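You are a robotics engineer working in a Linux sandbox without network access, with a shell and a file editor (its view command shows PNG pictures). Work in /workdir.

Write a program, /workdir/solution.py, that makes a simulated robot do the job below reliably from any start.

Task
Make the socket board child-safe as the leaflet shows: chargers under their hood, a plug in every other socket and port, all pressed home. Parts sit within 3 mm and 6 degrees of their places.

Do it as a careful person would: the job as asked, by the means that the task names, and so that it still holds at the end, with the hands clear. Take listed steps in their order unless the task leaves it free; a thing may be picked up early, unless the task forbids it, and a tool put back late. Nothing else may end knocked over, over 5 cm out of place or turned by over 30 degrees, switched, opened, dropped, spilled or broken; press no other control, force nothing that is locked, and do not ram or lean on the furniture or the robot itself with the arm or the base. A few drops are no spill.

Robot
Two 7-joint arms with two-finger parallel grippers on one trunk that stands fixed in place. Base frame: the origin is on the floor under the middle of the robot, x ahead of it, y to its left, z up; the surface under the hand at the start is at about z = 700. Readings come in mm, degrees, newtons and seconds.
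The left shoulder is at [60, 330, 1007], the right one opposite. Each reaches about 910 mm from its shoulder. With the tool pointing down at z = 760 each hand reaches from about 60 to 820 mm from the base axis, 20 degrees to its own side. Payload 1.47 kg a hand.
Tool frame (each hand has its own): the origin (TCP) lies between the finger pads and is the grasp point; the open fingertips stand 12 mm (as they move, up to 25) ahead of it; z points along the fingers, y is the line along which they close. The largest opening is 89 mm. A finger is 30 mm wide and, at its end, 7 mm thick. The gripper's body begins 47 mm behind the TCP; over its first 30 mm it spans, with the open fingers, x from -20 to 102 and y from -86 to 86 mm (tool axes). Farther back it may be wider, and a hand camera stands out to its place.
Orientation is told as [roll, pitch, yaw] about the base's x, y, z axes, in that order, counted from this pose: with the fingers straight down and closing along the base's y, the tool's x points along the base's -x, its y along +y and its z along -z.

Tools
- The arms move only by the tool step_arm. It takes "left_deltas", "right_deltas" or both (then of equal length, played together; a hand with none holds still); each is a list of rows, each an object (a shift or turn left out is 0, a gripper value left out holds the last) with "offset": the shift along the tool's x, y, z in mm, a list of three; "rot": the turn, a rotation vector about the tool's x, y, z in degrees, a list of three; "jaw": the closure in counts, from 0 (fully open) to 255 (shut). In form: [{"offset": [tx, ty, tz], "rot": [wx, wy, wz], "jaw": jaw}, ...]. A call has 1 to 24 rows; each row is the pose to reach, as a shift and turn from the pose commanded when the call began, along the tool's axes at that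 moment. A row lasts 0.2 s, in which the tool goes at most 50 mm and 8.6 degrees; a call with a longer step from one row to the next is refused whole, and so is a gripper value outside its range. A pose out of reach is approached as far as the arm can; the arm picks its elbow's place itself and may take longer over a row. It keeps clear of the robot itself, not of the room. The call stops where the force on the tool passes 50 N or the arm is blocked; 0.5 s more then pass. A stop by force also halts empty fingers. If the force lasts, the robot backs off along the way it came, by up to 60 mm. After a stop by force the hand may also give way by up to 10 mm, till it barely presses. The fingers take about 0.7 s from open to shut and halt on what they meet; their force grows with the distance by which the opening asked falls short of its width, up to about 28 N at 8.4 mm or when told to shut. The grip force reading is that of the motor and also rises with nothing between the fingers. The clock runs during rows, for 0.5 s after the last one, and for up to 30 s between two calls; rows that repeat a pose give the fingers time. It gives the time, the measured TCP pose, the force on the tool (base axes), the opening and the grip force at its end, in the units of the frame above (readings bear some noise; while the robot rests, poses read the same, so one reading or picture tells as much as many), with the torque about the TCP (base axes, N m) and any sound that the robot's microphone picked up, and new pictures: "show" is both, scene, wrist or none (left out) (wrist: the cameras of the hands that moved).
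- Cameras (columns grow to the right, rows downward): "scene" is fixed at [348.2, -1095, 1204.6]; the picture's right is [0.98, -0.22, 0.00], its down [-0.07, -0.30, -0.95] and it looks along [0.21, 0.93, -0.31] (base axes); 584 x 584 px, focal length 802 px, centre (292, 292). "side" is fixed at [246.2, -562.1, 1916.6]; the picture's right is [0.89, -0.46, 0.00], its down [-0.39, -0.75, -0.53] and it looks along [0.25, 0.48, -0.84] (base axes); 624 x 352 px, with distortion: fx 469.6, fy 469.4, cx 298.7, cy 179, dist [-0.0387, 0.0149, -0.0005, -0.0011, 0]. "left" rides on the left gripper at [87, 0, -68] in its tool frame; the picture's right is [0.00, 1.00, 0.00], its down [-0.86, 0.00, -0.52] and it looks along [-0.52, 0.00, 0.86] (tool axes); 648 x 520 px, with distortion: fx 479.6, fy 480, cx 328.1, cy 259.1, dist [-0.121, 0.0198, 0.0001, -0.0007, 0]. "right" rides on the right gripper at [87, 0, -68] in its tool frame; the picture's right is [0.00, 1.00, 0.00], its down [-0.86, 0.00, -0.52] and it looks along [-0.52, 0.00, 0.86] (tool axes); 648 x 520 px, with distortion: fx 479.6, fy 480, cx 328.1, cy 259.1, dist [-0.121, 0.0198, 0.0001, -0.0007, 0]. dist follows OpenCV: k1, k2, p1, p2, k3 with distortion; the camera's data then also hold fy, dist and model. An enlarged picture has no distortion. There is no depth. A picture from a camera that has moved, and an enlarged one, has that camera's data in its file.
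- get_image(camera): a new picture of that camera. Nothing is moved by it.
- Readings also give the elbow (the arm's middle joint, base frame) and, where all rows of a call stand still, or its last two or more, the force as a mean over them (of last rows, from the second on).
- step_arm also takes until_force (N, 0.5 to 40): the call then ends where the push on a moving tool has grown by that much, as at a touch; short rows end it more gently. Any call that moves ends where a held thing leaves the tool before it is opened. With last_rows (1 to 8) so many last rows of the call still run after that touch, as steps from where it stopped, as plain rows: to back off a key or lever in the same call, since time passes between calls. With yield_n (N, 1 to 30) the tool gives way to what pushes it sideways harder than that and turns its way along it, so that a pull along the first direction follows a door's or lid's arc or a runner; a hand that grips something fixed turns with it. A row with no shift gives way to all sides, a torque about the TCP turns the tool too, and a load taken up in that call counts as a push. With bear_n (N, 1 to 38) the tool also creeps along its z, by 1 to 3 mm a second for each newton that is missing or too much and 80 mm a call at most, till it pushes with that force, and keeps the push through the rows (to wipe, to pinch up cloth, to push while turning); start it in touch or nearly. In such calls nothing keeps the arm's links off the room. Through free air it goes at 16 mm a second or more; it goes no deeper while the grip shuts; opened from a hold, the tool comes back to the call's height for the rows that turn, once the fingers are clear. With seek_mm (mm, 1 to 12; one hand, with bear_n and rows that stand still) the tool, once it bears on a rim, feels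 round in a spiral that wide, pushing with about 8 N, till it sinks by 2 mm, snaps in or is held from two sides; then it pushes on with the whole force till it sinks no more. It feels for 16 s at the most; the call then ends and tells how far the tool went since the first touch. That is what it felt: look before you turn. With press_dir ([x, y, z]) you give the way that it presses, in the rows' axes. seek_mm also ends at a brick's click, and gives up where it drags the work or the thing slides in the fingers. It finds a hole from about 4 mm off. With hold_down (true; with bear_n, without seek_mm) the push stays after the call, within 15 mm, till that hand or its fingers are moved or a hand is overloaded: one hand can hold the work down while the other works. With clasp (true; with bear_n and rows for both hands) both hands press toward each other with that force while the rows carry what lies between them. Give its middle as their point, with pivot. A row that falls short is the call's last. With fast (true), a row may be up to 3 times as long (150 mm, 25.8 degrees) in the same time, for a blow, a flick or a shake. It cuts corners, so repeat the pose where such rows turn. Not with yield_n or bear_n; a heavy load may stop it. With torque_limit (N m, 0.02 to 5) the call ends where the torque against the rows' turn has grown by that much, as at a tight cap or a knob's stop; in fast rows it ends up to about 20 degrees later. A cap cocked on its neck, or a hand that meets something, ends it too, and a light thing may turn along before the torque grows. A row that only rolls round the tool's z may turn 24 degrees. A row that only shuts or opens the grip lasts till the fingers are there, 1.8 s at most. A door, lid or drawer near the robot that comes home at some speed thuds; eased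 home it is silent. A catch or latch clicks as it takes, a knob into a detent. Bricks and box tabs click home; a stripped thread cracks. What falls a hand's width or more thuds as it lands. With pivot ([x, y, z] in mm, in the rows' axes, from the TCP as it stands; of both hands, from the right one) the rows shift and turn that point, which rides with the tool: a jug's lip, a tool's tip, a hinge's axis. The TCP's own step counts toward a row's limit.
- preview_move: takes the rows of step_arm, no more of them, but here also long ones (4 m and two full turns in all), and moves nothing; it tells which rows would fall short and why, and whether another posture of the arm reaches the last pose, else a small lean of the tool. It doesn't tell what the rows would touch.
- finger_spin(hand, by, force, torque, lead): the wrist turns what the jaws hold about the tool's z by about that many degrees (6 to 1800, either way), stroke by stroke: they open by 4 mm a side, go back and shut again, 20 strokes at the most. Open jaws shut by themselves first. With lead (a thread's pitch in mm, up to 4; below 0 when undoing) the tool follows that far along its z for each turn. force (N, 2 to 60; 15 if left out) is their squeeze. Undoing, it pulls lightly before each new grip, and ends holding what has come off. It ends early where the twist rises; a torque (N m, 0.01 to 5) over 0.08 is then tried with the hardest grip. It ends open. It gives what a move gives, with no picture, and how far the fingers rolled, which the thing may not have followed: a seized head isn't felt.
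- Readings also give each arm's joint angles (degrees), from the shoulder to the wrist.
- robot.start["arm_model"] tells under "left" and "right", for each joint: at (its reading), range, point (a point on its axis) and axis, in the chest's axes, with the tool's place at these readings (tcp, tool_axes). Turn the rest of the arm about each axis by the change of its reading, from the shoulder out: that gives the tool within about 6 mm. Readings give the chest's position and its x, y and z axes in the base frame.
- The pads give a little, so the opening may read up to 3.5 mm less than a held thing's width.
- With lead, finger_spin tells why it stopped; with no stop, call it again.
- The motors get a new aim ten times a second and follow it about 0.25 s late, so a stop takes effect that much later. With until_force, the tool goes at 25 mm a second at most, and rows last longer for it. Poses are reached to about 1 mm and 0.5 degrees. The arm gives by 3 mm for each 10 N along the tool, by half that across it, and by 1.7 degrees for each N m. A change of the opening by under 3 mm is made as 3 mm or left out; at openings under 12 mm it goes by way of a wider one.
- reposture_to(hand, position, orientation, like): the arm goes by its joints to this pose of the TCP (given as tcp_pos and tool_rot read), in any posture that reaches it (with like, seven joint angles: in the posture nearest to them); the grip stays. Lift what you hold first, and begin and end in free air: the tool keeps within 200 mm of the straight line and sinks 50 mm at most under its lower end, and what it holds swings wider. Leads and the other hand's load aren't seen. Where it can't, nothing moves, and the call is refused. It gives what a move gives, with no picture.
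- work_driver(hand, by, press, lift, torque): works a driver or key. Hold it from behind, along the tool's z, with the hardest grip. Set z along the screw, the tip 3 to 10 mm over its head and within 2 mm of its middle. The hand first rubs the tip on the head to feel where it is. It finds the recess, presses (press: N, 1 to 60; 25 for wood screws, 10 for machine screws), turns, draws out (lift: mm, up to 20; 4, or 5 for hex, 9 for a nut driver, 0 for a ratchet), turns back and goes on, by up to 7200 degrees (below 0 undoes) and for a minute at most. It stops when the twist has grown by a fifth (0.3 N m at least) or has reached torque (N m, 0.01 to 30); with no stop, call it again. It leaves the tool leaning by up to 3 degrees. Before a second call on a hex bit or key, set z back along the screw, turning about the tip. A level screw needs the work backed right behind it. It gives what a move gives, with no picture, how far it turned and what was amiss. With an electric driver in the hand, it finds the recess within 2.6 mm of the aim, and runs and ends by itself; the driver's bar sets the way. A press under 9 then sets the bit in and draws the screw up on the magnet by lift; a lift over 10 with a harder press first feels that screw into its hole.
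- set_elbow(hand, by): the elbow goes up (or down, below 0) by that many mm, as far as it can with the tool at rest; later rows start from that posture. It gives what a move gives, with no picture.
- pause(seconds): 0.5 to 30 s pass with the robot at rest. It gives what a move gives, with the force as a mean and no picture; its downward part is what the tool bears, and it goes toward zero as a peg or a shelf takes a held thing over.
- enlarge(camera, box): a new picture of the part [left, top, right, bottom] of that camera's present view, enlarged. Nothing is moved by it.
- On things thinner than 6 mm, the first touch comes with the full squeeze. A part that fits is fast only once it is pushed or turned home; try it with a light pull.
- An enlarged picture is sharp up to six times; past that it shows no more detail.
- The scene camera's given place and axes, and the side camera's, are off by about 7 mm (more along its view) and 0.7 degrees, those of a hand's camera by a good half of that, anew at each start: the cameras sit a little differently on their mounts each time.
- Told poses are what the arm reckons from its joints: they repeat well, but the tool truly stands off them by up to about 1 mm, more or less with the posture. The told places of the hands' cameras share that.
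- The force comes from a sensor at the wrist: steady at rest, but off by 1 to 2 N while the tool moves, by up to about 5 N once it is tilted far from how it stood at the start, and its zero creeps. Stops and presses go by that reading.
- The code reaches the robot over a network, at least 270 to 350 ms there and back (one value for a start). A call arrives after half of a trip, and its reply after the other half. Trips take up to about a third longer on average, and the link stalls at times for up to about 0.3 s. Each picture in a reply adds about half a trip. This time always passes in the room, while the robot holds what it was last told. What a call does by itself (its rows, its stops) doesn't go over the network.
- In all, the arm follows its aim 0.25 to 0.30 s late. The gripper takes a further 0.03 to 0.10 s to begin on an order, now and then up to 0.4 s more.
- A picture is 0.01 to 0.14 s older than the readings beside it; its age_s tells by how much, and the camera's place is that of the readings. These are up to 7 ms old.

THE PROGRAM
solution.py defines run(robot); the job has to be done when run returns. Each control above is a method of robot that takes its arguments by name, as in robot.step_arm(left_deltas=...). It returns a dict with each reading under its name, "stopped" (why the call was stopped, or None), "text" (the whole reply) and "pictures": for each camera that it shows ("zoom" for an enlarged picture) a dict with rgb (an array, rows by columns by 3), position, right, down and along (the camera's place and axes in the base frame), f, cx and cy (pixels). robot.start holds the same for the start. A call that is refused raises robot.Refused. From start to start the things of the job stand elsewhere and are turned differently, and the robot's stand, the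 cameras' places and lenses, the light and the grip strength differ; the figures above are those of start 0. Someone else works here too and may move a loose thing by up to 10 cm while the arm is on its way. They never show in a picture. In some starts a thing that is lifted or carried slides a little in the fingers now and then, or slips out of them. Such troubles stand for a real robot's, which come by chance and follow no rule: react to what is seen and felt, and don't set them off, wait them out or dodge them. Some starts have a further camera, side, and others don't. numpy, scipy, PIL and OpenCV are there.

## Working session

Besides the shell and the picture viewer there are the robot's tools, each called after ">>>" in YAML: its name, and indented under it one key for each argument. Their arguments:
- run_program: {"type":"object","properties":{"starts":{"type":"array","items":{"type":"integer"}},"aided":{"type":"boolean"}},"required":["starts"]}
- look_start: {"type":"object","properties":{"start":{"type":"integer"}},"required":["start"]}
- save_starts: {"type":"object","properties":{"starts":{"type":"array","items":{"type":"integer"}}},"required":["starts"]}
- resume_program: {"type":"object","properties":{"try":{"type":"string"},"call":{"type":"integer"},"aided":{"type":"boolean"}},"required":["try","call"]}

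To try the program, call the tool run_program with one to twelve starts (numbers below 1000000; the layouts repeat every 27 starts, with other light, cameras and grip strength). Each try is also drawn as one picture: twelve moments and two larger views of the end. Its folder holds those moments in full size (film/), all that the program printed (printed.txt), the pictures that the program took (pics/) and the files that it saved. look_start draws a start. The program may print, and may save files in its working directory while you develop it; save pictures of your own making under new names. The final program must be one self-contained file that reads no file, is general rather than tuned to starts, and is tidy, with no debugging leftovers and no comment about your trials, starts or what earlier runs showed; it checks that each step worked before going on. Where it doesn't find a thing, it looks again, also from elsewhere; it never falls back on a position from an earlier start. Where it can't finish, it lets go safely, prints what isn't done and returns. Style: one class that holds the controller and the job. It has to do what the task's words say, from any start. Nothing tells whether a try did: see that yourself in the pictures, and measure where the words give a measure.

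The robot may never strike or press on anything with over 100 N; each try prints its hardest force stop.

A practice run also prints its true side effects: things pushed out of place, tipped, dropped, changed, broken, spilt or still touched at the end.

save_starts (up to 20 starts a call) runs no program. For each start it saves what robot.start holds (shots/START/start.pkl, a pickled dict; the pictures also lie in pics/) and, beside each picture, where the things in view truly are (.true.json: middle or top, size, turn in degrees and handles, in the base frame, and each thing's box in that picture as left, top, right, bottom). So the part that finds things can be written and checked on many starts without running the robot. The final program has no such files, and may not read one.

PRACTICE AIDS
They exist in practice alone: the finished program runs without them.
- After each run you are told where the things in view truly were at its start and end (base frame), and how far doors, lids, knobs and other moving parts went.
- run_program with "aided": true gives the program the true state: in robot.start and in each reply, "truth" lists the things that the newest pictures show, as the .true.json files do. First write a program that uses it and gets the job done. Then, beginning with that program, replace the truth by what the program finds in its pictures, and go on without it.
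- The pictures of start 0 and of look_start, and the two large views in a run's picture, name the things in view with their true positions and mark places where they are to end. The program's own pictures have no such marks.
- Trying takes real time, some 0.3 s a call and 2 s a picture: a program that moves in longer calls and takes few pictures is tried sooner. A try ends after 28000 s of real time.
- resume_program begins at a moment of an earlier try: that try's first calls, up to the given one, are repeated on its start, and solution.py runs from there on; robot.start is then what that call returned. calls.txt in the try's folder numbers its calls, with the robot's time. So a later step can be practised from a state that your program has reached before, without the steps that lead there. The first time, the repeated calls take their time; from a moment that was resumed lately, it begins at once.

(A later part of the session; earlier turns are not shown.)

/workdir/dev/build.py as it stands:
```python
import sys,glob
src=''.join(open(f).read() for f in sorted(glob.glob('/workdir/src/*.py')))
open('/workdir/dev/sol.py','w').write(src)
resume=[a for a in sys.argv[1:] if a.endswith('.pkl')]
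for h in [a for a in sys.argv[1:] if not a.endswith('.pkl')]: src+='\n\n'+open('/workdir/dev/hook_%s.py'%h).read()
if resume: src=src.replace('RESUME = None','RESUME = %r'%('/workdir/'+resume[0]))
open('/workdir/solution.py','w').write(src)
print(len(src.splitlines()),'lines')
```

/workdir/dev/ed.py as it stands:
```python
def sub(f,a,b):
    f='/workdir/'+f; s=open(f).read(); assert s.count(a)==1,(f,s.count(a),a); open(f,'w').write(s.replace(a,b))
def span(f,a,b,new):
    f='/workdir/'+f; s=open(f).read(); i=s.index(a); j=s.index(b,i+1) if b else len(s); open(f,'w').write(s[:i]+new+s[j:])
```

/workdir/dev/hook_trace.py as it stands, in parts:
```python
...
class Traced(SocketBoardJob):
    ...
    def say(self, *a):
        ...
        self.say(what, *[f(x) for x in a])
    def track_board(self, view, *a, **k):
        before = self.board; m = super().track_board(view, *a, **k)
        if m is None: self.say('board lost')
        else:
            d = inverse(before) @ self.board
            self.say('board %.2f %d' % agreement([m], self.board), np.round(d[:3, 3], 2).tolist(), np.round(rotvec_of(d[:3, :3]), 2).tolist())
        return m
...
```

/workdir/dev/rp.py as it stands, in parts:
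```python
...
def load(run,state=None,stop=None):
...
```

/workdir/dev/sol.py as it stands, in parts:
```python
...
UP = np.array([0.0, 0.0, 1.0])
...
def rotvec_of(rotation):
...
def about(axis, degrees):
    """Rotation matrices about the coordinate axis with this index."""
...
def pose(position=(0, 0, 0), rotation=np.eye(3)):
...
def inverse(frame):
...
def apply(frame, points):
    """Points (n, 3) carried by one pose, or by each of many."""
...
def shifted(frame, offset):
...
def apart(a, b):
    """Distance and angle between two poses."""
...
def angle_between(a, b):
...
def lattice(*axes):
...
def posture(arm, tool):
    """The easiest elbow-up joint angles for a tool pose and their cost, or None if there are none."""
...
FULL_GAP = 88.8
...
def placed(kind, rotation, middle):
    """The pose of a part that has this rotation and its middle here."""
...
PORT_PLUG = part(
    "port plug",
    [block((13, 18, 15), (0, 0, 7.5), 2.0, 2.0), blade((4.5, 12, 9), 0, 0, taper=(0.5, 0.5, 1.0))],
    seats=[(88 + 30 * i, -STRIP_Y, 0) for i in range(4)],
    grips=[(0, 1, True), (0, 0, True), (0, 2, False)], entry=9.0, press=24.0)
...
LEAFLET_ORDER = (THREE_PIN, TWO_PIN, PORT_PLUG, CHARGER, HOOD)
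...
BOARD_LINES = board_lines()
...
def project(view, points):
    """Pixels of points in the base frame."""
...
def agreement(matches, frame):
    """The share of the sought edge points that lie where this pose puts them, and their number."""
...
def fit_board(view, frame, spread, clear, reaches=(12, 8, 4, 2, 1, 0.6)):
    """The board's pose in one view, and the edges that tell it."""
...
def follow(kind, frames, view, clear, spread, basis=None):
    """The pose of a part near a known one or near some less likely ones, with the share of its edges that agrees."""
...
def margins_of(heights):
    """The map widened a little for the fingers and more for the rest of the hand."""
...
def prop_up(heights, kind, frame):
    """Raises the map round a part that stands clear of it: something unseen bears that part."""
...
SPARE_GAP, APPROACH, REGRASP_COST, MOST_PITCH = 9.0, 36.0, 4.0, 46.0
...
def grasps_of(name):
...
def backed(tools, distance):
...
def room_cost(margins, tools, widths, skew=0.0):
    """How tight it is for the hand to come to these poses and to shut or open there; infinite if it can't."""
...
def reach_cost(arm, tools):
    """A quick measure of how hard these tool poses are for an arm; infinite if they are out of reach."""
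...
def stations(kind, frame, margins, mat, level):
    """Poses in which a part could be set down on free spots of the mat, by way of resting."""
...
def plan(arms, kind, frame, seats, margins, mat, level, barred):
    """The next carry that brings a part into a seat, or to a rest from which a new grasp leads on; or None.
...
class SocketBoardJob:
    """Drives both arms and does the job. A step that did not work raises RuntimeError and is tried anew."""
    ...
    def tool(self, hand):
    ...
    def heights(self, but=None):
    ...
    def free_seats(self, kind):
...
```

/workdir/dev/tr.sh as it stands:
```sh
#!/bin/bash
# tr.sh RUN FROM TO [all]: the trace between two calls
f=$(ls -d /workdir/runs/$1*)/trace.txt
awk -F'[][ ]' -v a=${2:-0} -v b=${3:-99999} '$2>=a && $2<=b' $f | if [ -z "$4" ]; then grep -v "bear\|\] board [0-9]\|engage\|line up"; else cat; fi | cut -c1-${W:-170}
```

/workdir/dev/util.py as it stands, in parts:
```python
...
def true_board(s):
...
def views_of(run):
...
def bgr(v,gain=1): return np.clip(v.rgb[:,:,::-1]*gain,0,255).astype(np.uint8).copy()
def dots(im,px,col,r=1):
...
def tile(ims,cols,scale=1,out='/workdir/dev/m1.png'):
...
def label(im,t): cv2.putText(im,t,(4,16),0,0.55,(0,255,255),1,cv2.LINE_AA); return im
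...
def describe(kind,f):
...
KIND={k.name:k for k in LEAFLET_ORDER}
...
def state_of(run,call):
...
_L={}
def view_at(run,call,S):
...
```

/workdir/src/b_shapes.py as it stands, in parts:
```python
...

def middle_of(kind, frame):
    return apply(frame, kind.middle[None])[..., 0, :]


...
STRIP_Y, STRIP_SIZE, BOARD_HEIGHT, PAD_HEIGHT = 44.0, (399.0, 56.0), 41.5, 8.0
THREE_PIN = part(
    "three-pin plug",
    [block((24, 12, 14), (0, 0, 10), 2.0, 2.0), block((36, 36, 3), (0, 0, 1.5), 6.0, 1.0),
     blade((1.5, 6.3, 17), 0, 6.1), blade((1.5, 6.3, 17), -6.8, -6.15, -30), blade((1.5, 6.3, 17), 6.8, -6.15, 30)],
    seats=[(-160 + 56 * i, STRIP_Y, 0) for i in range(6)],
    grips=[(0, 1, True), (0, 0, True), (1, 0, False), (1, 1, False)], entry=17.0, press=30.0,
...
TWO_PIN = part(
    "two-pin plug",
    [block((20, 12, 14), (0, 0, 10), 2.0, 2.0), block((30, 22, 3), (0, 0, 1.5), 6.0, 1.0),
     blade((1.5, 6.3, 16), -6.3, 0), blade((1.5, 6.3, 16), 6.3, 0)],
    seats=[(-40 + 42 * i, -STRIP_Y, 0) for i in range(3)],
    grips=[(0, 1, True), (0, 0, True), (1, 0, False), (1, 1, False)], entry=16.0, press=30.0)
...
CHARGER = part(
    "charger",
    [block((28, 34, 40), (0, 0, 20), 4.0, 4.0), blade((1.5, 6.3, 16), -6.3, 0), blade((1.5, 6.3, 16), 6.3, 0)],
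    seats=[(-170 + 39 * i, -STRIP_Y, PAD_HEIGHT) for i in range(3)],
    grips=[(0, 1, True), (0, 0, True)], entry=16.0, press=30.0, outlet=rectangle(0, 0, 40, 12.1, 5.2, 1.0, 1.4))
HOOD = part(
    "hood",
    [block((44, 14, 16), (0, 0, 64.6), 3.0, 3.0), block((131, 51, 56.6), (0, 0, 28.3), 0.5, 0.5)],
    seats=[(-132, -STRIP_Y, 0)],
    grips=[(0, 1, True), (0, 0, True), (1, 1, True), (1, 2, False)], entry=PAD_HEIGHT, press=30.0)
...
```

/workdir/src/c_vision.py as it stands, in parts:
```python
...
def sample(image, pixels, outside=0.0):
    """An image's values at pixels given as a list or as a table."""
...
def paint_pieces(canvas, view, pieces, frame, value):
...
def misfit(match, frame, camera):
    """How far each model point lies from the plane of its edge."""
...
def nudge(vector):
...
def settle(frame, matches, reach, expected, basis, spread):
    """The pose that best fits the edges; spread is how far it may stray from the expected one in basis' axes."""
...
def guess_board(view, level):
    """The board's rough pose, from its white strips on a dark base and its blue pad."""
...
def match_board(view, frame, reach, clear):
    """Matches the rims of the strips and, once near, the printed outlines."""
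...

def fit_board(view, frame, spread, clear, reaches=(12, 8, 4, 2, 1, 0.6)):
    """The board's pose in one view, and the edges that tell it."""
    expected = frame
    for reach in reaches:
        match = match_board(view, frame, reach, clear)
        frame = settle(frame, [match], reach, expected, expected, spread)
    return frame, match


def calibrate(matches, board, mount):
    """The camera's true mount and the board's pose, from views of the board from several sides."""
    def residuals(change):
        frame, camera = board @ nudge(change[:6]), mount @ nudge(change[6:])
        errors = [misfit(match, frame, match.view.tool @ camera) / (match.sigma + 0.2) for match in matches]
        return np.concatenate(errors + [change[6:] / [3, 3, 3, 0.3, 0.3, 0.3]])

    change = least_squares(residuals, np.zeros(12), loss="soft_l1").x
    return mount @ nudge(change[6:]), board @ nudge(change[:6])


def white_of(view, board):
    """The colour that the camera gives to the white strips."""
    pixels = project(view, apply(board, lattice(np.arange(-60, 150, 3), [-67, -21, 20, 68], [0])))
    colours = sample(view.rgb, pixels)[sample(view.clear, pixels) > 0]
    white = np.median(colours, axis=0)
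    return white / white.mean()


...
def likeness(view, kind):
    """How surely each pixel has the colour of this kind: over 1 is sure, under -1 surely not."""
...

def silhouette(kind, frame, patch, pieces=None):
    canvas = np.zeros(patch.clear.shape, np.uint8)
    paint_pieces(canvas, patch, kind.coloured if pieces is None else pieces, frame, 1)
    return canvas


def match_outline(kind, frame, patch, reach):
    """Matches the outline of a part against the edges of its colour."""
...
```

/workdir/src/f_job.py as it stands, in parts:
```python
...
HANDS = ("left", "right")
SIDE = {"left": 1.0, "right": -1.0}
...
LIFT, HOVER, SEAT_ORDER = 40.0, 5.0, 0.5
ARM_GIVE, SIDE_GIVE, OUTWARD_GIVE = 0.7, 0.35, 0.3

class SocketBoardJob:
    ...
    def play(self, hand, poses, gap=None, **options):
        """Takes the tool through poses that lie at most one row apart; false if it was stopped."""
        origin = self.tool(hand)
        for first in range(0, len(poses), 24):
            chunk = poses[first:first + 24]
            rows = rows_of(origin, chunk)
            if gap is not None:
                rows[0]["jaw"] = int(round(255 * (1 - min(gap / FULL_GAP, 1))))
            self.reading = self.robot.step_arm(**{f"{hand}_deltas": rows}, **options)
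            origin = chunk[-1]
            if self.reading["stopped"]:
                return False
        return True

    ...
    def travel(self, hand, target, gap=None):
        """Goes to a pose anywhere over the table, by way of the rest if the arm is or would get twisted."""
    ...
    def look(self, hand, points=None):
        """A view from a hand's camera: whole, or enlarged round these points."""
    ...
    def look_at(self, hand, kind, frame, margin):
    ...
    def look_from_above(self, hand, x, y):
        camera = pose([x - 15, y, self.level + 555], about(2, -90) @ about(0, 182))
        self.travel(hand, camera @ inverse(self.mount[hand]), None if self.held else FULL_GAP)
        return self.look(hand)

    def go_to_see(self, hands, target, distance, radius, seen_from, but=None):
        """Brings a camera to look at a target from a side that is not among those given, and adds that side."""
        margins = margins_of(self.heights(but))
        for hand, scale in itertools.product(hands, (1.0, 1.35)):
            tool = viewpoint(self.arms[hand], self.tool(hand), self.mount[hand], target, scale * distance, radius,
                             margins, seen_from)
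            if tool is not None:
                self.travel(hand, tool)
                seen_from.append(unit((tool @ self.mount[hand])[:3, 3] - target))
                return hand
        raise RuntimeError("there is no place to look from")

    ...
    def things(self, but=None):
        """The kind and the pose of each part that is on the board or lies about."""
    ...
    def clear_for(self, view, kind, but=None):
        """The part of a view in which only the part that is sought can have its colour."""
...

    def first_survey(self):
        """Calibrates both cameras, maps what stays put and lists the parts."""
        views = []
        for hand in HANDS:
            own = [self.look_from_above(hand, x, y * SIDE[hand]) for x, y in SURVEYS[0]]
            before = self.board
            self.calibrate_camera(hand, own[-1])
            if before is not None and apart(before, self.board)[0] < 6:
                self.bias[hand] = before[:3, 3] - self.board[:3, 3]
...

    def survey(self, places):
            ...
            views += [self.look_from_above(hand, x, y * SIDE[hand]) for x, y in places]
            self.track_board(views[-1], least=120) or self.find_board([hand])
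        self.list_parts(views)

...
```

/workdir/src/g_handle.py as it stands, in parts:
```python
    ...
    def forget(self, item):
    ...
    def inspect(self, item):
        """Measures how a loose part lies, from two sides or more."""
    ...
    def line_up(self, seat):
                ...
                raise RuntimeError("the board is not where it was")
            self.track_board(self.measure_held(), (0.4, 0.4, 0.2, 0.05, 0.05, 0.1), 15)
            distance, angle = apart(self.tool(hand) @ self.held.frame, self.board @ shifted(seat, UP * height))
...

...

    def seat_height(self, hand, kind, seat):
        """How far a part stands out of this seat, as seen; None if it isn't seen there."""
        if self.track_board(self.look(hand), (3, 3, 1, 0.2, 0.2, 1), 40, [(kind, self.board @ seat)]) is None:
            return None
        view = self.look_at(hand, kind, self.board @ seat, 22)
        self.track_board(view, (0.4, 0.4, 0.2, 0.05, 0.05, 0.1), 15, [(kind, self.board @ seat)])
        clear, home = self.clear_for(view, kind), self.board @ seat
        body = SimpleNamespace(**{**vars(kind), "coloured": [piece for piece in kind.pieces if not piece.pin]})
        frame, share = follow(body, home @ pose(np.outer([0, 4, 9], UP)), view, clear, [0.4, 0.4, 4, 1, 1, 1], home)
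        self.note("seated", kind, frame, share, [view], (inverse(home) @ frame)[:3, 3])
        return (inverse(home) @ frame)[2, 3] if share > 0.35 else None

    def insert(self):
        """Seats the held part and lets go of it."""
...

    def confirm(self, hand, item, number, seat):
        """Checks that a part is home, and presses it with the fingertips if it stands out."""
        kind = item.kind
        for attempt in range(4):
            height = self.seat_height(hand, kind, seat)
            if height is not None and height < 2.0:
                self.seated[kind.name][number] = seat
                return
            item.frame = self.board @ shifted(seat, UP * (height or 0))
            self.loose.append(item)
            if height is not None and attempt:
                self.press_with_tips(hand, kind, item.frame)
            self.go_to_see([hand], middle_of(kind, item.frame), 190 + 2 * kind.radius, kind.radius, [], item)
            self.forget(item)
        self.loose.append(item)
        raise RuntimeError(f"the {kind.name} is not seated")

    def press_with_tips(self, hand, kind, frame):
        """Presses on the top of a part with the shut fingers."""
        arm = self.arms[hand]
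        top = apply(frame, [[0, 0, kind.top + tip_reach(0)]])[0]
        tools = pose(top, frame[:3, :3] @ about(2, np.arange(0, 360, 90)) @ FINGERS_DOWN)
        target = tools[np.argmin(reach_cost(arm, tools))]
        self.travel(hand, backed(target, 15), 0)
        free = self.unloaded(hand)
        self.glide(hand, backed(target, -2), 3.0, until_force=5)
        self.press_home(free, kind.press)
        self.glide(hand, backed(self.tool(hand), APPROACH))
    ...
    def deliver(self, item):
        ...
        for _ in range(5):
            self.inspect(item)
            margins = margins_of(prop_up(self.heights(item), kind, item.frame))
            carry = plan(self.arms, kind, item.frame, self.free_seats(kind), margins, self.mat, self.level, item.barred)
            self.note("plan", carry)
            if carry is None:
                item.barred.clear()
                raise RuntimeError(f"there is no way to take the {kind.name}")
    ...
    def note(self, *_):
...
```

View /workdir/dev/m1.png

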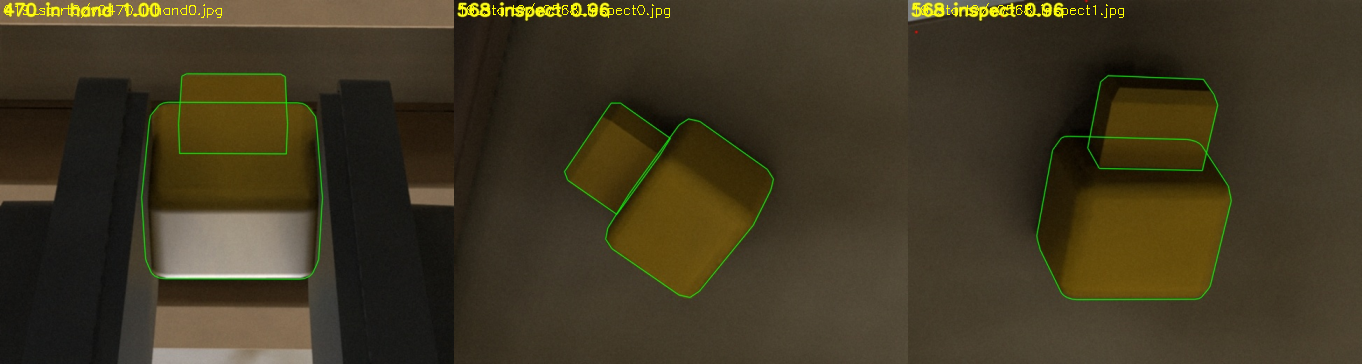

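```bash
cd /workdir/dev; cat >> util.py <<'E'
def job_at(run,call):
    S=state_of(run,call); job=SocketBoardJob.__new__(SocketBoardJob); job.__dict__.update(vars(S))
    job.loose=[SimpleNamespace(**{**i,'kind':KIND[i['kind']]}) for i in S.loose]
    return job
def say_plan(kind,frame,c):
    return None if c is None else '%s w%.0f sk%d seat %s cost %.1f pitch %.0f picktilt %.0f endtilt %.0f end %s'%(c.hand,c.width,c.skew,c.seat,c.cost,angle_between(c.grasp[:3,2],-UP),angle_between((frame@c.grasp)[:3,2],-UP),angle_between((c.end@c.grasp)[:3,2],-UP),describe(kind,c.end))
E
cat > t15.py <<'E'
from util import *
job=job_at('../runs/019_start0',568); kind=PORT_PLUG
item=[i for i in job.loose if i.kind is kind][0]; print(item.frame, job.level, job.board)
for k in LEAFLET_ORDER: print(k.name,[(np.round(w.rotation[2],2).tolist(),round(w.rock,1),round(w.depth,1)) for w in k.ways])
m=margins_of(prop_up(job.heights(item),kind,item.frame)); g=grasps_of(kind.name)
print(len(g.tool)); flat=margins_of(np.full((8,8),job.level,np.float32))
for name,mm in (('real',m),('flat',flat)):
    room=room_cost(mm,item.frame@g.tool,g.width); ok=np.isfinite(room)
    print(name,ok.sum(),sorted(set((int(w),int(round(float(angle_between(t[:3,2],-UP))))) for w,t in zip(g.width[ok],g.tool[ok]))))
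for w in kind.ways:
    f=placed(kind,w.rotation,np.array([600,0,job.level+w.depth+0.5])); room=room_cost(flat,f@g.tool,g.width); ok=np.isfinite(room)
    print(np.round(w.rotation[2],1),ok.sum(),sorted(set((int(w),int(round(float(angle_between(t[:3,2],-UP))))) for w,t in zip(g.width[ok],g.tool[ok]))))
for n,s in job.free_seats(kind).items():
    room=room_cost(m,s@g.tool,g.width)+g.press; ok=np.isfinite(room)
    print(n,ok.sum(),sorted(set((int(w),int(round(float(angle_between(t[:3,2],-UP))))) for w,t in zip(g.width[ok],g.tool[ok]))))
E
python t15.py
```

```text
[[  0.    -0.81  -0.59 641.58]
 [  0.     0.59  -0.81 -63.49]
 [  1.     0.     0.   721.84]
 [  0.     0.     0.     1.  ]] 715.1510205872146 [[  0.93   0.37  -0.01 613.35]
 [ -0.37   0.93   0.    67.75]
 [  0.01   0.     1.   757.96]
 [  0.     0.     0.     1.  ]]
three-pin plug [([0.0, 0.74, -0.67], np.float64(23.5), np.float64(11.6)), ([-0.0, -0.74, -0.67], np.float64(22.5), np.float64(11.7)), ([-0.0, 0.0, -1.0], np.float64(17.9), np.float64(12.0)), ([0.91, 0.0, -0.42], np.float64(20.5), np.float64(15.1)), ([-0.91, 0.0, -0.42], np.float64(20.5), np.float64(15.1)), ([-0.0, 0.88, 0.47], np.float64(15.7), np.float64(17.7)), ([0.88, -0.0, 0.48], np.float64(15.9), np.float64(17.8)), ([-0.88, 0.0, 0.48], np.float64(15.9), np.float64(17.8)), ([-0.0, -0.88, 0.47], np.float64(15.6), np.float64(17.9)), ([0.63, -0.3, 0.71], np.float64(6.7), np.float64(18.6)), ([-0.63, -0.3, 0.71], np.float64(6.7), np.float64(18.6)), ([0.0, 0.0, 1.0], np.float64(10.5), np.float64(22.0))]
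two-pin plug [([0.0, 0.93, -0.36], np.float64(41.3), np.float64(8.8)), ([0.0, -0.93, -0.36], np.float64(41.3), np.float64(8.8)), ([-0.0, 0.0, -1.0], np.float64(20.1), np.float64(10.9)), ([0.93, 0.0, -0.36], np.float64(21.1), np.float64(12.5)), ([-0.93, 0.0, -0.36], np.float64(21.1), np.float64(12.5)), ([0.9, 0.0, 0.44], np.float64(7.5), np.float64(15.7)), ([-0.9, 0.0, 0.44], np.float64(7.5), np.float64(15.7)), ([0.0, 0.0, 1.0], np.float64(6.1), np.float64(22.1))]
port plug [([1.0, -0.0, 0.0], np.float64(31.9), np.float64(6.5)), ([-1.0, 0.0, 0.0], np.float64(31.9), np.float64(6.5)), ([-0.0, 0.0, -1.0], np.float64(26.7), np.float64(9.0)), ([0.0, 1.0, 0.0], np.float64(24.2), np.float64(9.0)), ([-0.0, -1.0, 0.0], np.float64(24.2), np.float64(9.0)), ([0.0, 0.0, 1.0], np.float64(6.6), np.float64(15.0))]
charger [([1.0, -0.0, 0.0], np.float64(42.9), np.float64(14.0)), ([-1.0, 0.0, 0.0], np.float64(42.9), np.float64(14.0)), ([0.0, 1.0, 0.0], np.float64(30.5), np.float64(17.0)), ([-0.0, -1.0, 0.0], np.float64(30.5), np.float64(17.0)), ([-0.0, 0.0, -1.0], np.float64(26.3), np.float64(20.2)), ([0.0, 0.0, 1.0], np.float64(3.8), np.float64(35.8))]
hood [([0.0, 1.0, 0.0], np.float64(46.9), np.float64(25.5)), ([0.0, -1.0, 0.0], np.float64(46.9), np.float64(25.5)), ([0.0, 0.0, 1.0], np.float64(40.9), np.float64(29.2)), ([-0.0, 0.62, -0.78], np.float64(5.0), np.float64(37.1)), ([-0.0, -0.62, -0.78], np.float64(5.0), np.float64(37.1)), ([-0.0, 0.0, -1.0], np.float64(5.3), np.float64(43.4)), ([1.0, 0.0, 0.0], np.float64(21.2), np.float64(65.5)), ([-1.0, 0.0, 0.0], np.float64(21.2), np.float64(65.5))]
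3292
real 55 [(18, 23), (18, 30), (18, 38), (18, 45), (18, 60), (18, 68), (18, 75), (18, 83), (18, 90), (18, 97), (18, 105), (18, 112), (18, 120)]
flat 93 [(18, 23), (18, 30), (18, 38), (18, 45), (18, 53), (18, 60), (18, 68), (18, 75), (18, 83), (18, 90), (18, 97), (18, 105), (18, 112), (18, 120), (18, 127), (18, 135), (18, 142), (18, 150)]
[ 1. -0.  0.] 108 [(18, 23), (18, 30), (18, 38), (18, 45), (18, 53), (18, 60), (18, 68), (18, 75), (18, 83), (18, 90), (18, 97), (18, 105), (18, 112), (18, 120), (18, 127), (18, 135), (18, 142), (18, 150), (18, 157)]
[-1.  0.  0.] 108 [(18, 23), (18, 30), (18, 38), (18, 45), (18, 53), (18, 60), (18, 68), (18, 75), (18, 83), (18, 90), (18, 97), (18, 105), (18, 112), (18, 120), (18, 127), (18, 135), (18, 142), (18, 150), (18, 157)]
[-0.  0. -1.] 286 [(13, 112), (13, 120), (13, 127), (13, 135), (13, 142), (13, 150), (13, 157), (13, 165), (13, 172), (13, 180), (18, 112), (18, 120), (18, 127), (18, 135), (18, 142), (18, 150), (18, 157), (18, 165), (18, 172), (18, 180)]
[0. 1. 0.] 236 [(13, 23), (13, 30), (13, 38), (13, 45), (13, 53), (13, 60), (13, 68), (13, 75), (13, 83), (13, 90), (13, 97), (13, 105), (13, 112), (13, 120), (13, 127), (13, 135), (13, 142), (13, 150), (13, 157)]
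[-0. -1.  0.] 236 [(13, 23), (13, 30), (13, 38), (13, 45), (13, 53), (13, 60), (13, 68), (13, 75), (13, 83), (13, 90), (13, 97), (13, 105), (13, 112), (13, 120), (13, 127), (13, 135), (13, 142), (13, 150), (13, 157)]
[0. 0. 1.] 808 [(13, 0), (13, 8), (13, 15), (13, 23), (13, 30), (13, 38), (13, 45), (13, 53), (13, 60), (13, 68), (18, 0), (18, 8), (18, 15), (18, 23), (18, 30), (18, 38), (18, 45), (18, 53), (18, 60), (18, 68)]
3 100 [(13, 15), (13, 23), (13, 30), (13, 38), (13, 45), (18, 0), (18, 8), (18, 15), (18, 23), (18, 30), (18, 38), (18, 45)]
```

```bash
cd /workdir/dev; cat > t16.py <<'E'
from util import *
job=job_at('../runs/019_start0',568); kind=PORT_PLUG
item=[i for i in job.loose if i.kind is kind][0]
m=margins_of(prop_up(job.heights(item),kind,item.frame))
wr=sol.within_reach; log=[]
def w2(arm,tool,lift):
    r=wr(arm,tool,lift); ps=[posture(arm,way) for way in (tool, backed(tool, APPROACH), shifted(tool, UP * lift))]
    log.append((r,arm.shoulder[1],np.round(tool[:3,3]),np.round(tool[:3,2],2),np.round(tool[:3,0],2),[None if p is None else round(float(p.cost),1) for p in ps])); return r
sol.within_reach=w2
t=time.time(); c=plan(job.arms,kind,item.frame,job.free_seats(kind),m,job.mat,job.level,[]); print(say_plan(kind,item.frame,c),time.time()-t,len(log))
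for l in log[:12]+log[-14:]: print(*l)
E
python t16.py
```

```text
None 1.1219170093536377 0
```

```bash
cd /workdir/dev; cat > t16.py <<'E'
from util import *
job=job_at('../runs/019_start0',568); kind=PORT_PLUG
item=[i for i in job.loose if i.kind is kind][0]
m=margins_of(prop_up(job.heights(item),kind,item.frame)); g=grasps_of(kind.name)
print([len(f) for f in stations(kind,item.frame,m,job.mat,job.level)])
flat=margins_of(np.full((8,8),job.level,np.float32))
pit=np.round(angle_between(g.tool[:,:3,2],-UP))
for n,s in job.free_seats(kind).items():
  for tw in kind.twins:
    room=room_cost(m,s@tw@g.tool,g.width)+g.press
    for h,arm in job.arms.items():
        seatok=np.isfinite(room+reach_cost(arm,s@tw@g.tool))
        print(h,seatok.sum(),end=' | ')
        for w in kind.ways:
            f=placed(kind,w.rotation,np.array([600,0,job.level+w.depth+0.5])); ok=np.isfinite(room_cost(flat,f@g.tool,g.width))
            print((ok&seatok).sum(),end=' ')
        print()
f=placed(kind,kind.ways[0].rotation,np.array([600,0,job.level+kind.ways[0].depth+0.5])); ok=np.isfinite(room_cost(flat,f@g.tool,g.width))
for i in np.flatnonzero(ok&(pit<46)): print(pit[i],g.tool[i,:3,3],g.cost[i],g.press[i],g.contact[i])
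E
python t16.py
```

```text
[72, 72, 72, 72, 72]
left 8 | 0 0 0 0 0 8 
right 40 | 0 0 0 0 0 40 
left 8 | 0 0 0 0 0 8 
right 40 | 0 0 0 0 0 40 
23.0 [20.12  0.   24.71] 2.348815434068372 1.0317161673769848 [1.95 0.   9.56]
30.0 [20.08  0.   18.29] 1.5852662725311473 1.6363724523546677 [1.36 0.   7.11]
30.0 [22.08  0.   21.75] 2.1612732729043387 1.7392551081341463 [2.1  0.   9.05]
38.0 [21.27  0.   15.5 ] 1.5698800598754747 2.504756580384286 [1.26 0.   6.89]
38.0 [23.7   0.   18.68] 2.059750525103386 2.6439062500194486 [2.25 0.   8.62]
45.0 [24.98  0.   15.51] 1.9782020472928519 3.7329825602808713 [2.33 0.   8.17]
```

```bash
cd /workdir/dev; cat > t17.py <<'E'
from util import *
V,M=views_of('../runs/019_start7'); B=true_board(7); ims=[]
for v in V:
    if v.call<39: continue
    im=bgr(v); dots(im,project(v,apply(B,BOARD_LINES.points)),(0,0,255))
    r=[]
    for reaches in ((2.5, 1.2, 0.6), (12, 8, 4, 2, 1, 0.6)):
        f,m=fit_board(v,B,(20, 20, 5, 1, 1, 5),v.clear,reaches); r.append('%.2f %d'%agreement([m],f))
    dots(im,project(v,apply(f,BOARD_LINES.points)),(0,255,0))
    d=inverse(B)@f; print(v.call,r,d[:3,3],rotvec_of(d[:3,:3]))
    ims.append(label(im,'%d'%v.call))
tile(ims[:8],4,0.5)
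E
python t17.py
```

```text
39 ['0.52 192', '1.00 331'] [12.5  -4.02  0.61] [-0.61  0.25  0.86]
42 ['0.36 143', '0.97 395'] [ 9.41 -4.22  5.41] [-0.83  0.2   0.48]
47 ['0.20 79', '0.94 377'] [-5.78  5.18  0.47] [0.34 0.75 0.46]
52 ['0.52 197', '1.00 368'] [12.76 -4.64  0.49] [-0.56  0.19  0.84]
55 ['0.21 96', '0.97 445'] [10.83  5.09  0.19] [-0.29 -0.16  0.59]
61 ['0.30 123', '0.97 447'] [ 2.46 10.26 -0.03] [0.24 0.14 0.36]
66 ['0.22 97', '0.87 392'] [-2.49 -6.54  4.39] [-0.49  0.97  0.38]
69 ['0.51 194', '1.00 368'] [12.93 -4.29  0.19] [-0.52  0.21  0.86]
72 ['0.51 212', '1.00 424'] [11.87  0.2   2.57] [-0.6  -0.1   0.56]
75 ['0.10 44', '0.98 436'] [7.33 8.74 0.06] [ 0.   -0.06  0.42]
```

View /workdir/dev/m1.png

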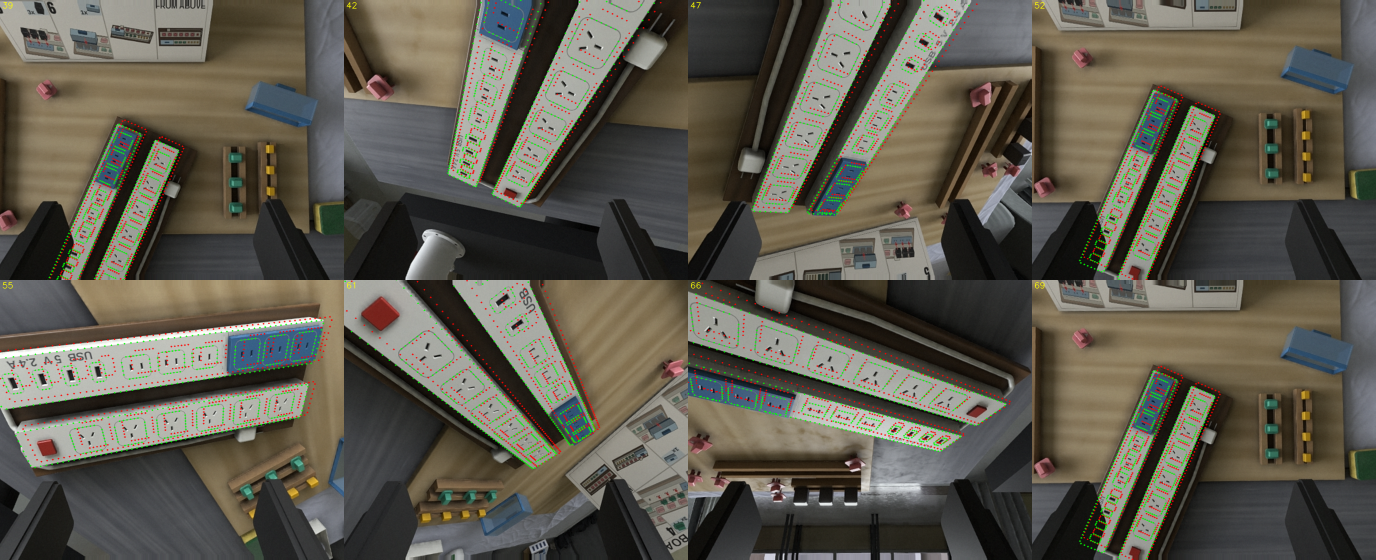

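```bash
cd /workdir/dev; W=140 ./tr.sh 019_start3 680 765 all | grep -v "bear"; cat > t18.py <<'E'
from util import *
run=sys.argv[1]; calls=list(map(int,sys.argv[2:])); L=logs.load(run); _L={run:L}; ims=[]
for c in range(calls[0],calls[1]+1):
    if L[c][0] in('get_image','enlarge'):
        S=state_of(run,c); v=view_at(run,c,S); im=bgr(v); dots(im,project(v,apply(S.board,BOARD_LINES.points)),(0,0,255)); ims.append(label(cv2.resize(im,(688,560)),'%d'%c))
print(len(ims)); tile(ims[:12],4,0.5)
E
python t18.py ../runs/019_start3 703 758
```

```text
[683 1139] inspect hood [630.4, 179.0, 745.0] tilt 0 yaw 90 share 0.84
[683 1139] plan left w 14.0 skew 0 seat 0 cost 2.4 pitch 23 end [780.2, 73.8, 757.8] tilt 0 tooltilt 23
[686 1146] before the grasp hood [630.2, 179.0, 745.6] tilt 1 yaw 90 share 1.00
[690 1152] in hand hood [629.4, 179.8, 785.0] tilt 1 yaw 90 share 1.00 moved [0.7, -0.7, 0.7] [0.5, 0.9, 0.1]
[693 1157] board 0.75 43 [-0.59, -0.19, 0.44] [-0.02, 0.02, 0.05]
[694 1157] in hand hood [778.9, 70.9, 851.3] tilt 1 yaw 10 share 1.00 moved [0.6, 0.1, -1.3] [-0.1, -1.1, -0.0]
[697 1162] board 0.75 44 [-0.17, 0.2, -0.19] [-0.02, -0.02, -0.01]
[698 1162] in hand hood [780.1, 72.4, 801.6] tilt 0 yaw 10 share 1.00 moved [0.2, 0.0, -0.5] [-0.0, -0.1, 0.0]
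[698 1162] board 0.73 44 [0.03, 0.02, -0.01] [-0.0, -0.0, -0.0]
[698 1162] line up 1.6 0.2
[699 1166] engage [0.3, -1.0, 1.0] [-0.4, 0.3, 7.1]
[700 1168] engage [0.7, -1.8, 1.2] [1.7, -0.7, 8.4]
[702 1175] engage [2.1, -0.1, -5.5] [0.4, -0.2, 2.8]
[713 1192] board 1.00 64 [-0.41, -0.04, -0.23] [-0.01, -0.0, -0.11]
[714 1192] board 1.00 46 [-0.02, -0.0, 0.01] [-0.0, 0.0, 0.0]
[714 1192] seated hood [780.9, 73.7, 789.5] tilt 1 yaw 10 share 0.88 [-0.21, 0.0, 2.45]
[717 1196] board lost
[720 1198] board lost
[723 1200] board lost
[725 1202] SETBACK the hood is not seated
[725 1202] === deliver hood [781.  74. 787.]
[736 1218] inspect hood [781.2, 73.6, 787.1] tilt 1 yaw 10 share 0.85
[736 1218] plan left w 14.0 skew 0 seat 0 cost 2.5 pitch 23 end [781.4, 73.9, 757.9] tilt 0 tooltilt 23
[739 1224] before the grasp hood [781.3, 73.6, 787.8] tilt 2 yaw 10 share 0.94
[742 1231] HEARD pop
[743 1231] in hand hood [781.6, 72.7, 827.9] tilt 0 yaw 10 share 1.00 moved [1.2, -0.5, 0.4] [0.4, -1.9, -0.1]
[746 1233] board lost
[749 1237] board lost
[752 1241] board lost
[755 1245] board lost
[758 1250] board lost
[758 1250] SETBACK the board is not to be seen
[762 1259] STOP stopped in row 5 (left hand): the force on the tool changed by as much as was asked; the commanded pose now lies on the row'
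[764 1263] === deliver hood [781.  74. 798.]
15
```

View /workdir/dev/m1.png

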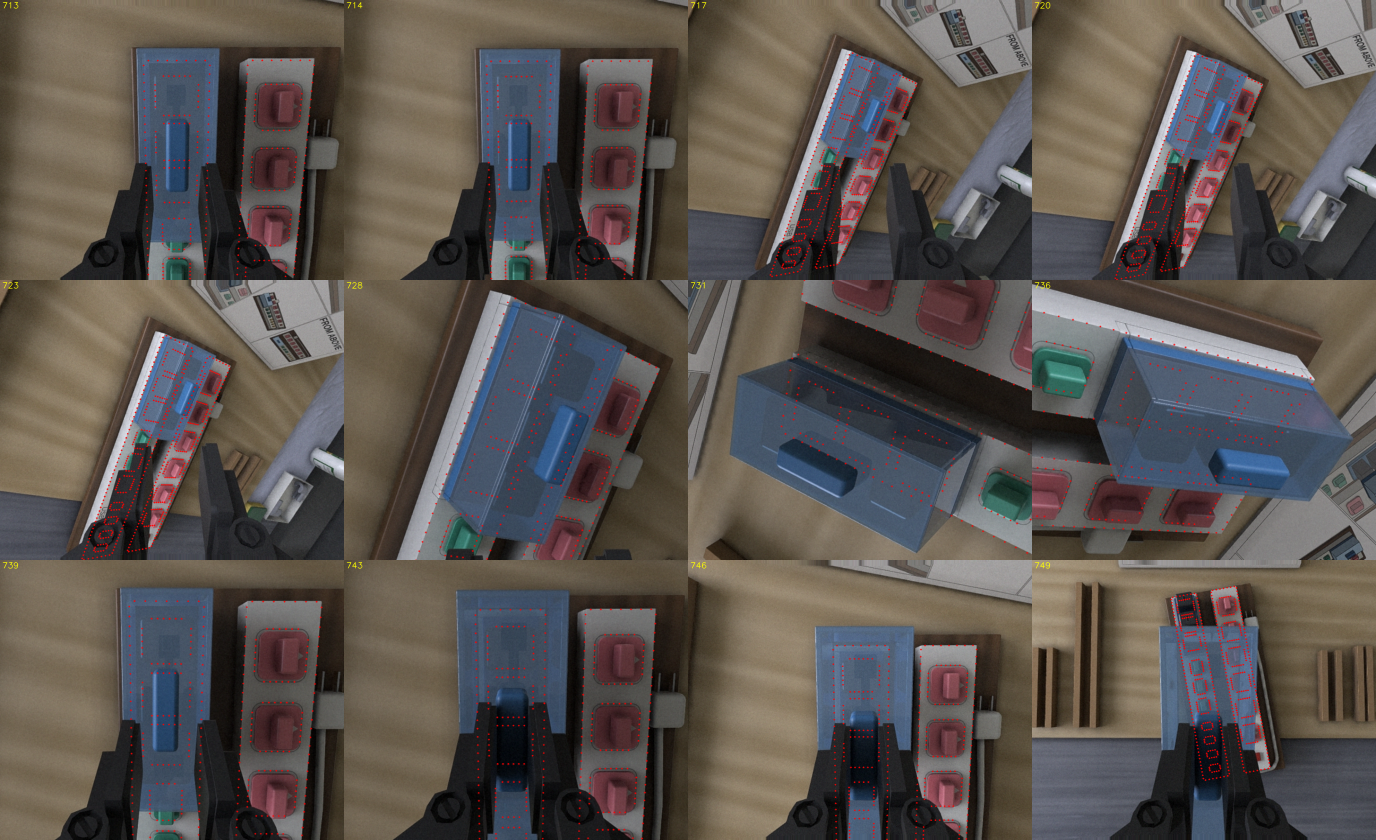

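```bash
cd /workdir/dev; python - <<'E'
from ed import *
# --- board fit with seated plugs
span('src/c_vision.py','def fit_board(','def calibrate(','''def match_plugs(plugs, frame, reach):
    """Matches the outlines of seated plugs, each given as (kind, seat, view of its colour), as rough board edges."""
    matches = []
    for kind, seat, patch in plugs:
        match = match_outline(bare_body(kind), frame @ seat, patch, reach)
        match.points, match.sigma = apply(seat, match.points), match.sigma + 0.4
        matches.append(match)
    return matches


def fit_board(view, start, spread, clear, plugs, reaches):
    """The board's pose in one view, with the share and the number of the edges that agree, and the printed ones."""
    frame = start
    for reach in reaches:
        matches = [match_board(view, frame, reach, clear)] + match_plugs(plugs, frame, max(reach, 1.2))
        frame = settle(frame, matches, reach, start, start, spread)
    share, count = agreement(matches, frame)
    return SimpleNamespace(frame=frame, share=share, count=count, lines=matches[0],
                           tried=sum(match.tried for match in matches))


''')
sub('src/c_vision.py','''def silhouette(kind''','''def tinted(view, kind, clear):
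    """A whole view as a patch that shows the edges of one kind's colour."""
    return SimpleNamespace(**{**vars(view), "edges": np.float32(np.clip(likeness(view, kind), -1, 1)), "clear": clear,
                              "blur": 1.5, "backups": ()})


def silhouette(kind''')
sub('src/b_shapes.py','''def middle_of(''','''def bare_body(kind):
    """A kind as it shows when its pins are hidden in the board."""
    return SimpleNamespace(**{**vars(kind), "coloured": [piece for piece in kind.pieces if not piece.pin]})


def middle_of(''')
span('src/f_job.py','    def track_board(','    def first_survey(','''    def track_board(self, view, spread=NEARBY, in_front=()):
        """Updates the board's pose from a view and gives the fit; None if the board isn't seen where it was."""
        unhidden = view.clear.copy()
        held = [(self.held.kind, view.tool @ self.held.frame)] if self.held else []
        tall = [(kind, frame) for kind, frame in self.things() if kind in (CHARGER, HOOD)]
        for kind, frame in [*held, *in_front, *tall]:
            paint_pieces(unhidden, view, kind.pieces, frame, 0)
        unhidden = cv2.erode(unhidden, np.ones((5, 5)))
        clear, plugs = np.ones_like(unhidden), []
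        for kind, frame in self.things():
            paint_pieces(clear, view, kind.pieces, frame, 0)
        clear = cv2.erode(clear, np.ones((5, 5))) & unhidden
        for kind in (THREE_PIN, TWO_PIN, PORT_PLUG):
            seats = [seat for seat in self.seated[kind.name].values()
                     if sample(view.inside, project(view, apply(self.board @ seat, kind.points[::9]))).any()]
            plugs += itertools.product([kind], seats, [tinted(view, kind, unhidden)] if seats else [])
        best = fit_board(view, self.board, spread, clear, plugs, (2.5, 1.2, 0.6))
        for offset in lattice([0, -14, 14], [0, -14, 14], [0])[:9 if spread is ANYWHERE else 1]:
            if best.share < 0.8:
                wide = fit_board(view, self.board @ pose(offset), spread, clear, plugs, (12, 8, 4, 2, 1, 0.6))
                best = wide if wide.share > best.share + 0.1 and wide.count > 40 else best
        if best.share < 0.6 or best.count < (120 if spread is ANYWHERE else 12):
            return best if best.tried < 25 and spread is not ANYWHERE else None
        self.board = best.frame
        return best

    def spot_board(self, view):
        """Looks for the board anywhere in a view from above."""
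        before, guess = self.board, guess_board(view, self.level + BOARD_HEIGHT)
        for self.board in (guess, guess @ pose(rotation=about(2, 180))):
            fit = self.track_board(view, ANYWHERE)
            if fit is not None:
                return fit
        self.board = before
        return None

    def find_board(self, hands):
        for hand, (x, y) in itertools.product(hands, ((620, 40), (520, 120), (700, 180), (560, -120))):
            fit = self.spot_board(self.look_from_above(hand, x, y * SIDE[hand]))
            if fit is not None:
                return fit
        raise RuntimeError("the board is not to be seen")

    def calibrate_camera(self, hand, overview):
        """Finds how this hand's camera truly sits, from views of the board."""
        matches, seen_from = [(self.spot_board(overview) or self.find_board([hand])).lines], []
        self.white[hand] = white_of(matches[0].view, self.board)
        for _ in range(14):
            self.go_to_see([hand], self.board[:3, 3], 310, 30, seen_from)
            del seen_from[:-5]
            before = self.board
            fit = self.track_board(self.look(hand), ANYWHERE) or self.find_board([hand])
            matches = matches + [fit.lines] if apart(before, self.board)[0] < 30 else [fit.lines]
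            if len(matches) >= 5:
                mount, board, share = calibrate(matches[-5:], self.board, self.told_mount[hand])
                self.note("calibrated", share * 100)
                if share > 0.85:
                    self.mount[hand], self.board = mount, board
                    return
        raise RuntimeError("the camera could not be calibrated")

''')
span('src/c_vision.py','def calibrate(','def white_of','''def calibrate(matches, board, mount):
    """The camera's true mount and the board's pose from views of several sides, and how well the worst view agrees."""
    def errors(change):
        frame, camera = board @ nudge(change[:6]), mount @ nudge(change[6:])
        return [misfit(match, frame, match.view.tool @ camera) / (match.sigma + 0.2) for match in matches]

    change = least_squares(lambda change: np.concatenate(errors(change) + [change[6:] / [3, 3, 3, 0.3, 0.3, 0.3]]),
                           np.zeros(12), loss="soft_l1").x
    return mount @ nudge(change[6:]), board @ nudge(change[:6]), min(np.mean(abs(view) < 4) for view in errors(change))


''')
sub('src/f_job.py','ARM_GIVE, SIDE_GIVE','''ANYWHERE, NEARBY, IN_PLACE = (20, 20, 5, 1, 1, 5), (5, 5, 1.5, 0.3, 0.3, 1.5), (0.4, 0.4, 0.2, 0.05, 0.05, 0.1)
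ARM_GIVE, SIDE_GIVE''')
sub('src/f_job.py','self.track_board(views[-1], least=120) or','self.track_board(views[-1], ANYWHERE) or')
sub('src/f_job.py','rows[0]["jaw"]','rows[min(2, len(rows) - 1)]["jaw"]')
sub('src/f_job.py','''                self.travel(hand, tool)
                seen''','''                self.travel(hand, tool, FULL_GAP)
                seen''')
sub('src/g_handle.py','(0.4, 0.4, 0.2, 0.05, 0.05, 0.1), 15)','IN_PLACE)')
sub('dev/hook_trace.py',"self.say('board %.2f %d' % agreement([m], self.board)","self.say('board %.2f %d/%d' % (m.share, m.count, len(m.lines.points))")
E
grep -n "track_board" /workdir/src/*.py
```

```text
/workdir/src/f_job.py:202:    def track_board(self, view, spread=NEARBY, in_front=()):
/workdir/src/f_job.py:232:            fit = self.track_board(view, ANYWHERE)
/workdir/src/f_job.py:253:            fit = self.track_board(self.look(hand), ANYWHERE) or self.find_board([hand])
/workdir/src/f_job.py:288:            self.track_board(views[-1], ANYWHERE) or self.find_board([hand])
/workdir/src/g_handle.py:120:            if self.track_board(self.look(hand)) is None:
/workdir/src/g_handle.py:134:            if self.track_board(self.look(hand), (2, 2, 1, 0.2, 0.2, 0.5)) is None:
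/workdir/src/g_handle.py:136:            self.track_board(self.measure_held(), IN_PLACE)
/workdir/src/g_handle.py:200:        if self.track_board(self.look(hand), (3, 3, 1, 0.2, 0.2, 1), 40, [(kind, self.board @ seat)]) is None:
/workdir/src/g_handle.py:203:        self.track_board(view, (0.4, 0.4, 0.2, 0.05, 0.05, 0.1), 15, [(kind, self.board @ seat)])
```

```bash
cd /workdir/dev; python - <<'E'
from ed import *
sub('src/g_handle.py','''self.track_board(self.look(hand), (2, 2, 1, 0.2, 0.2, 0.5)) is None''','''self.track_board(self.look(hand), (2, 2, 1, 0.2, 0.2, 0.5)) is None''')
span('src/g_handle.py','    def seat_height(','    def insert(','''    def seat_height(self, hand, kind, seat):
        """How far a part stands out of this seat, as seen; None if it isn't seen there."""
        self.track_board(self.look(hand), (3, 3, 1, 0.2, 0.2, 1), [(kind, self.board @ seat)])
        view = self.look_at(hand, kind, self.board @ seat, 22)
        self.track_board(view, IN_PLACE, [(kind, self.board @ seat)])
        home = self.board @ seat
        frame, share = follow(bare_body(kind), home @ pose(np.outer([0, 4, 9], UP)), view, self.clear_for(view, kind),
                              [0.4, 0.4, 4, 1, 1, 1], home)
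        self.note("seated", kind, frame, share, [view], (inverse(home) @ frame)[:3, 3])
        return (inverse(home) @ frame)[2, 3] if share > 0.35 else None

''')
span('src/g_handle.py','    def confirm(','    def press_with_tips','''    def confirm(self, hand, item, number, seat):
        """Checks that a part is home, if need be from other sides, and presses it in if it stands out."""
        kind, seen_from = item.kind, []
        for attempt in range(5):
            height = self.seat_height(hand, kind, seat)
            if height is not None and height < 2.0:
                self.seated[kind.name][number] = seat
                return
            item.frame = self.board @ shifted(seat, UP * (height or 0))
            self.loose.append(item)
            if attempt == 4 or attempt > 1 and height is None:
                raise RuntimeError(f"the {kind.name} is not seated")
            if attempt and height is not None:
                self.press_with_tips(hand, kind, item.frame)
            self.go_to_see([hand], middle_of(kind, item.frame), 190 + 2 * kind.radius, kind.radius, seen_from, item)
            self.forget(item)

    def seat_under(self, item):
        """The number and the pose on the board of a free seat in which a part already sticks, or None."""
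        for number, twin in itertools.product(self.free_seats(item.kind), item.kind.twins):
            seat = item.kind.seats[number] @ twin
            x, y, z = (inverse(self.board @ seat) @ item.frame)[:3, 3]
            if np.hypot(x, y) < 3 and z < item.kind.entry - 3 and apart(self.board @ seat, item.frame)[1] < 8:
                return number, seat
        return None

''')
sub('src/g_handle.py','''            self.inspect(item)
            margins''','''            self.inspect(item)
            place = self.seat_under(item)
            if place is not None and item.setbacks < 2:
                self.forget(item)
                return self.confirm(self.active, item, *place)
            margins''')
sub('src/g_handle.py','self.find_board([hand])\n            elif','self.find_board([other for other in HANDS if other != hand])\n            elif')
sub('src/f_job.py','self.travel(hand, camera @ inverse(self.mount[hand]), None if self.held else FULL_GAP)','self.travel(hand, camera @ inverse(self.mount[hand]), FULL_GAP)')
E
python build.py log trace
cat > t19.py <<'E'
# board tracking on logged views
from util import *
run=sys.argv[1]; L=logs.load(run); _L={run:L}; import util; util._L[run]=L
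for c in range(int(sys.argv[2]),int(sys.argv[3])+1):
    if L[c][0] in('get_image','enlarge'):
        job=job_at(run,c); S=state_of(run,c); v=view_at(run,c,S); job.held=None; b=job.board; t=time.time()
        hood=[(HOOD,b@HOOD.seats[0])] if len(sys.argv)>4 else []
        f=job.track_board(v,NEARBY,hood); d=inverse(b)@job.board
        print(c,L[c][0][:3],None if f is None else '%.2f %d/%d lines %d'%(f.share,f.count,f.tried,len(f.lines.points)),d[:3,3],rotvec_of(d[:3,:3]),'%.2fs'%(time.time()-t))
E
python t19.py ../runs/019_start3 713 740 h; python t19.py ../runs/019_start3 498 512
```

```text
2001 lines
713 get 0.97 293/301 lines 62 [-1.31  0.04 -0.09] [ 0.1   0.07 -0.04] 0.04s
714 enl 0.98 277/282 lines 58 [-1.22  0.09 -0.11] [ 0.1   0.07 -0.02] 0.04s
717 get 0.90 209/233 lines 25 [-1.37 -0.25  0.68] [0.11 0.06 0.  ] 0.05s
720 get 0.89 204/230 lines 27 [-1.11 -0.13  0.5 ] [0.09 0.07 0.07] 0.06s
723 get 0.91 205/225 lines 25 [-1.5  -0.37  0.56] [0.08 0.07 0.03] 0.06s
728 enl 0.94 182/193 lines 25 [-0.06 -0.27  0.6 ] [ 0.03  0.04 -0.1 ] 0.03s
731 enl 0.98 277/282 lines 47 [-0.14  0.4  -0.65] [0.07 0.07 0.2 ] 0.03s
736 enl 0.98 294/300 lines 35 [-0.02 -0.2   0.62] [ 0.05  0.11 -0.03] 0.03s
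739 enl 0.94 280/297 lines 48 [-0.03  0.2  -0.  ] [0.1  0.09 0.05] 0.04s
498 enl 0.00 0/0 lines 0 [ 0.  0. -0.] [0. 0. 0.] 0.03s
502 enl 0.00 0/0 lines 0 [ 0.  0. -0.] [0. 0. 0.] 0.03s
505 get 1.00 254/254 lines 58 [ 0.46 -0.15 -0.7 ] [-0.06 -0.04  0.02] 0.03s
506 enl 1.00 4/4 lines 4 [ 0.  0. -0.] [0. 0. 0.] 0.01s
508 get 0.97 235/242 lines 40 [ 0.36  0.26 -0.62] [-0.07  0.04 -0.09] 0.03s
```

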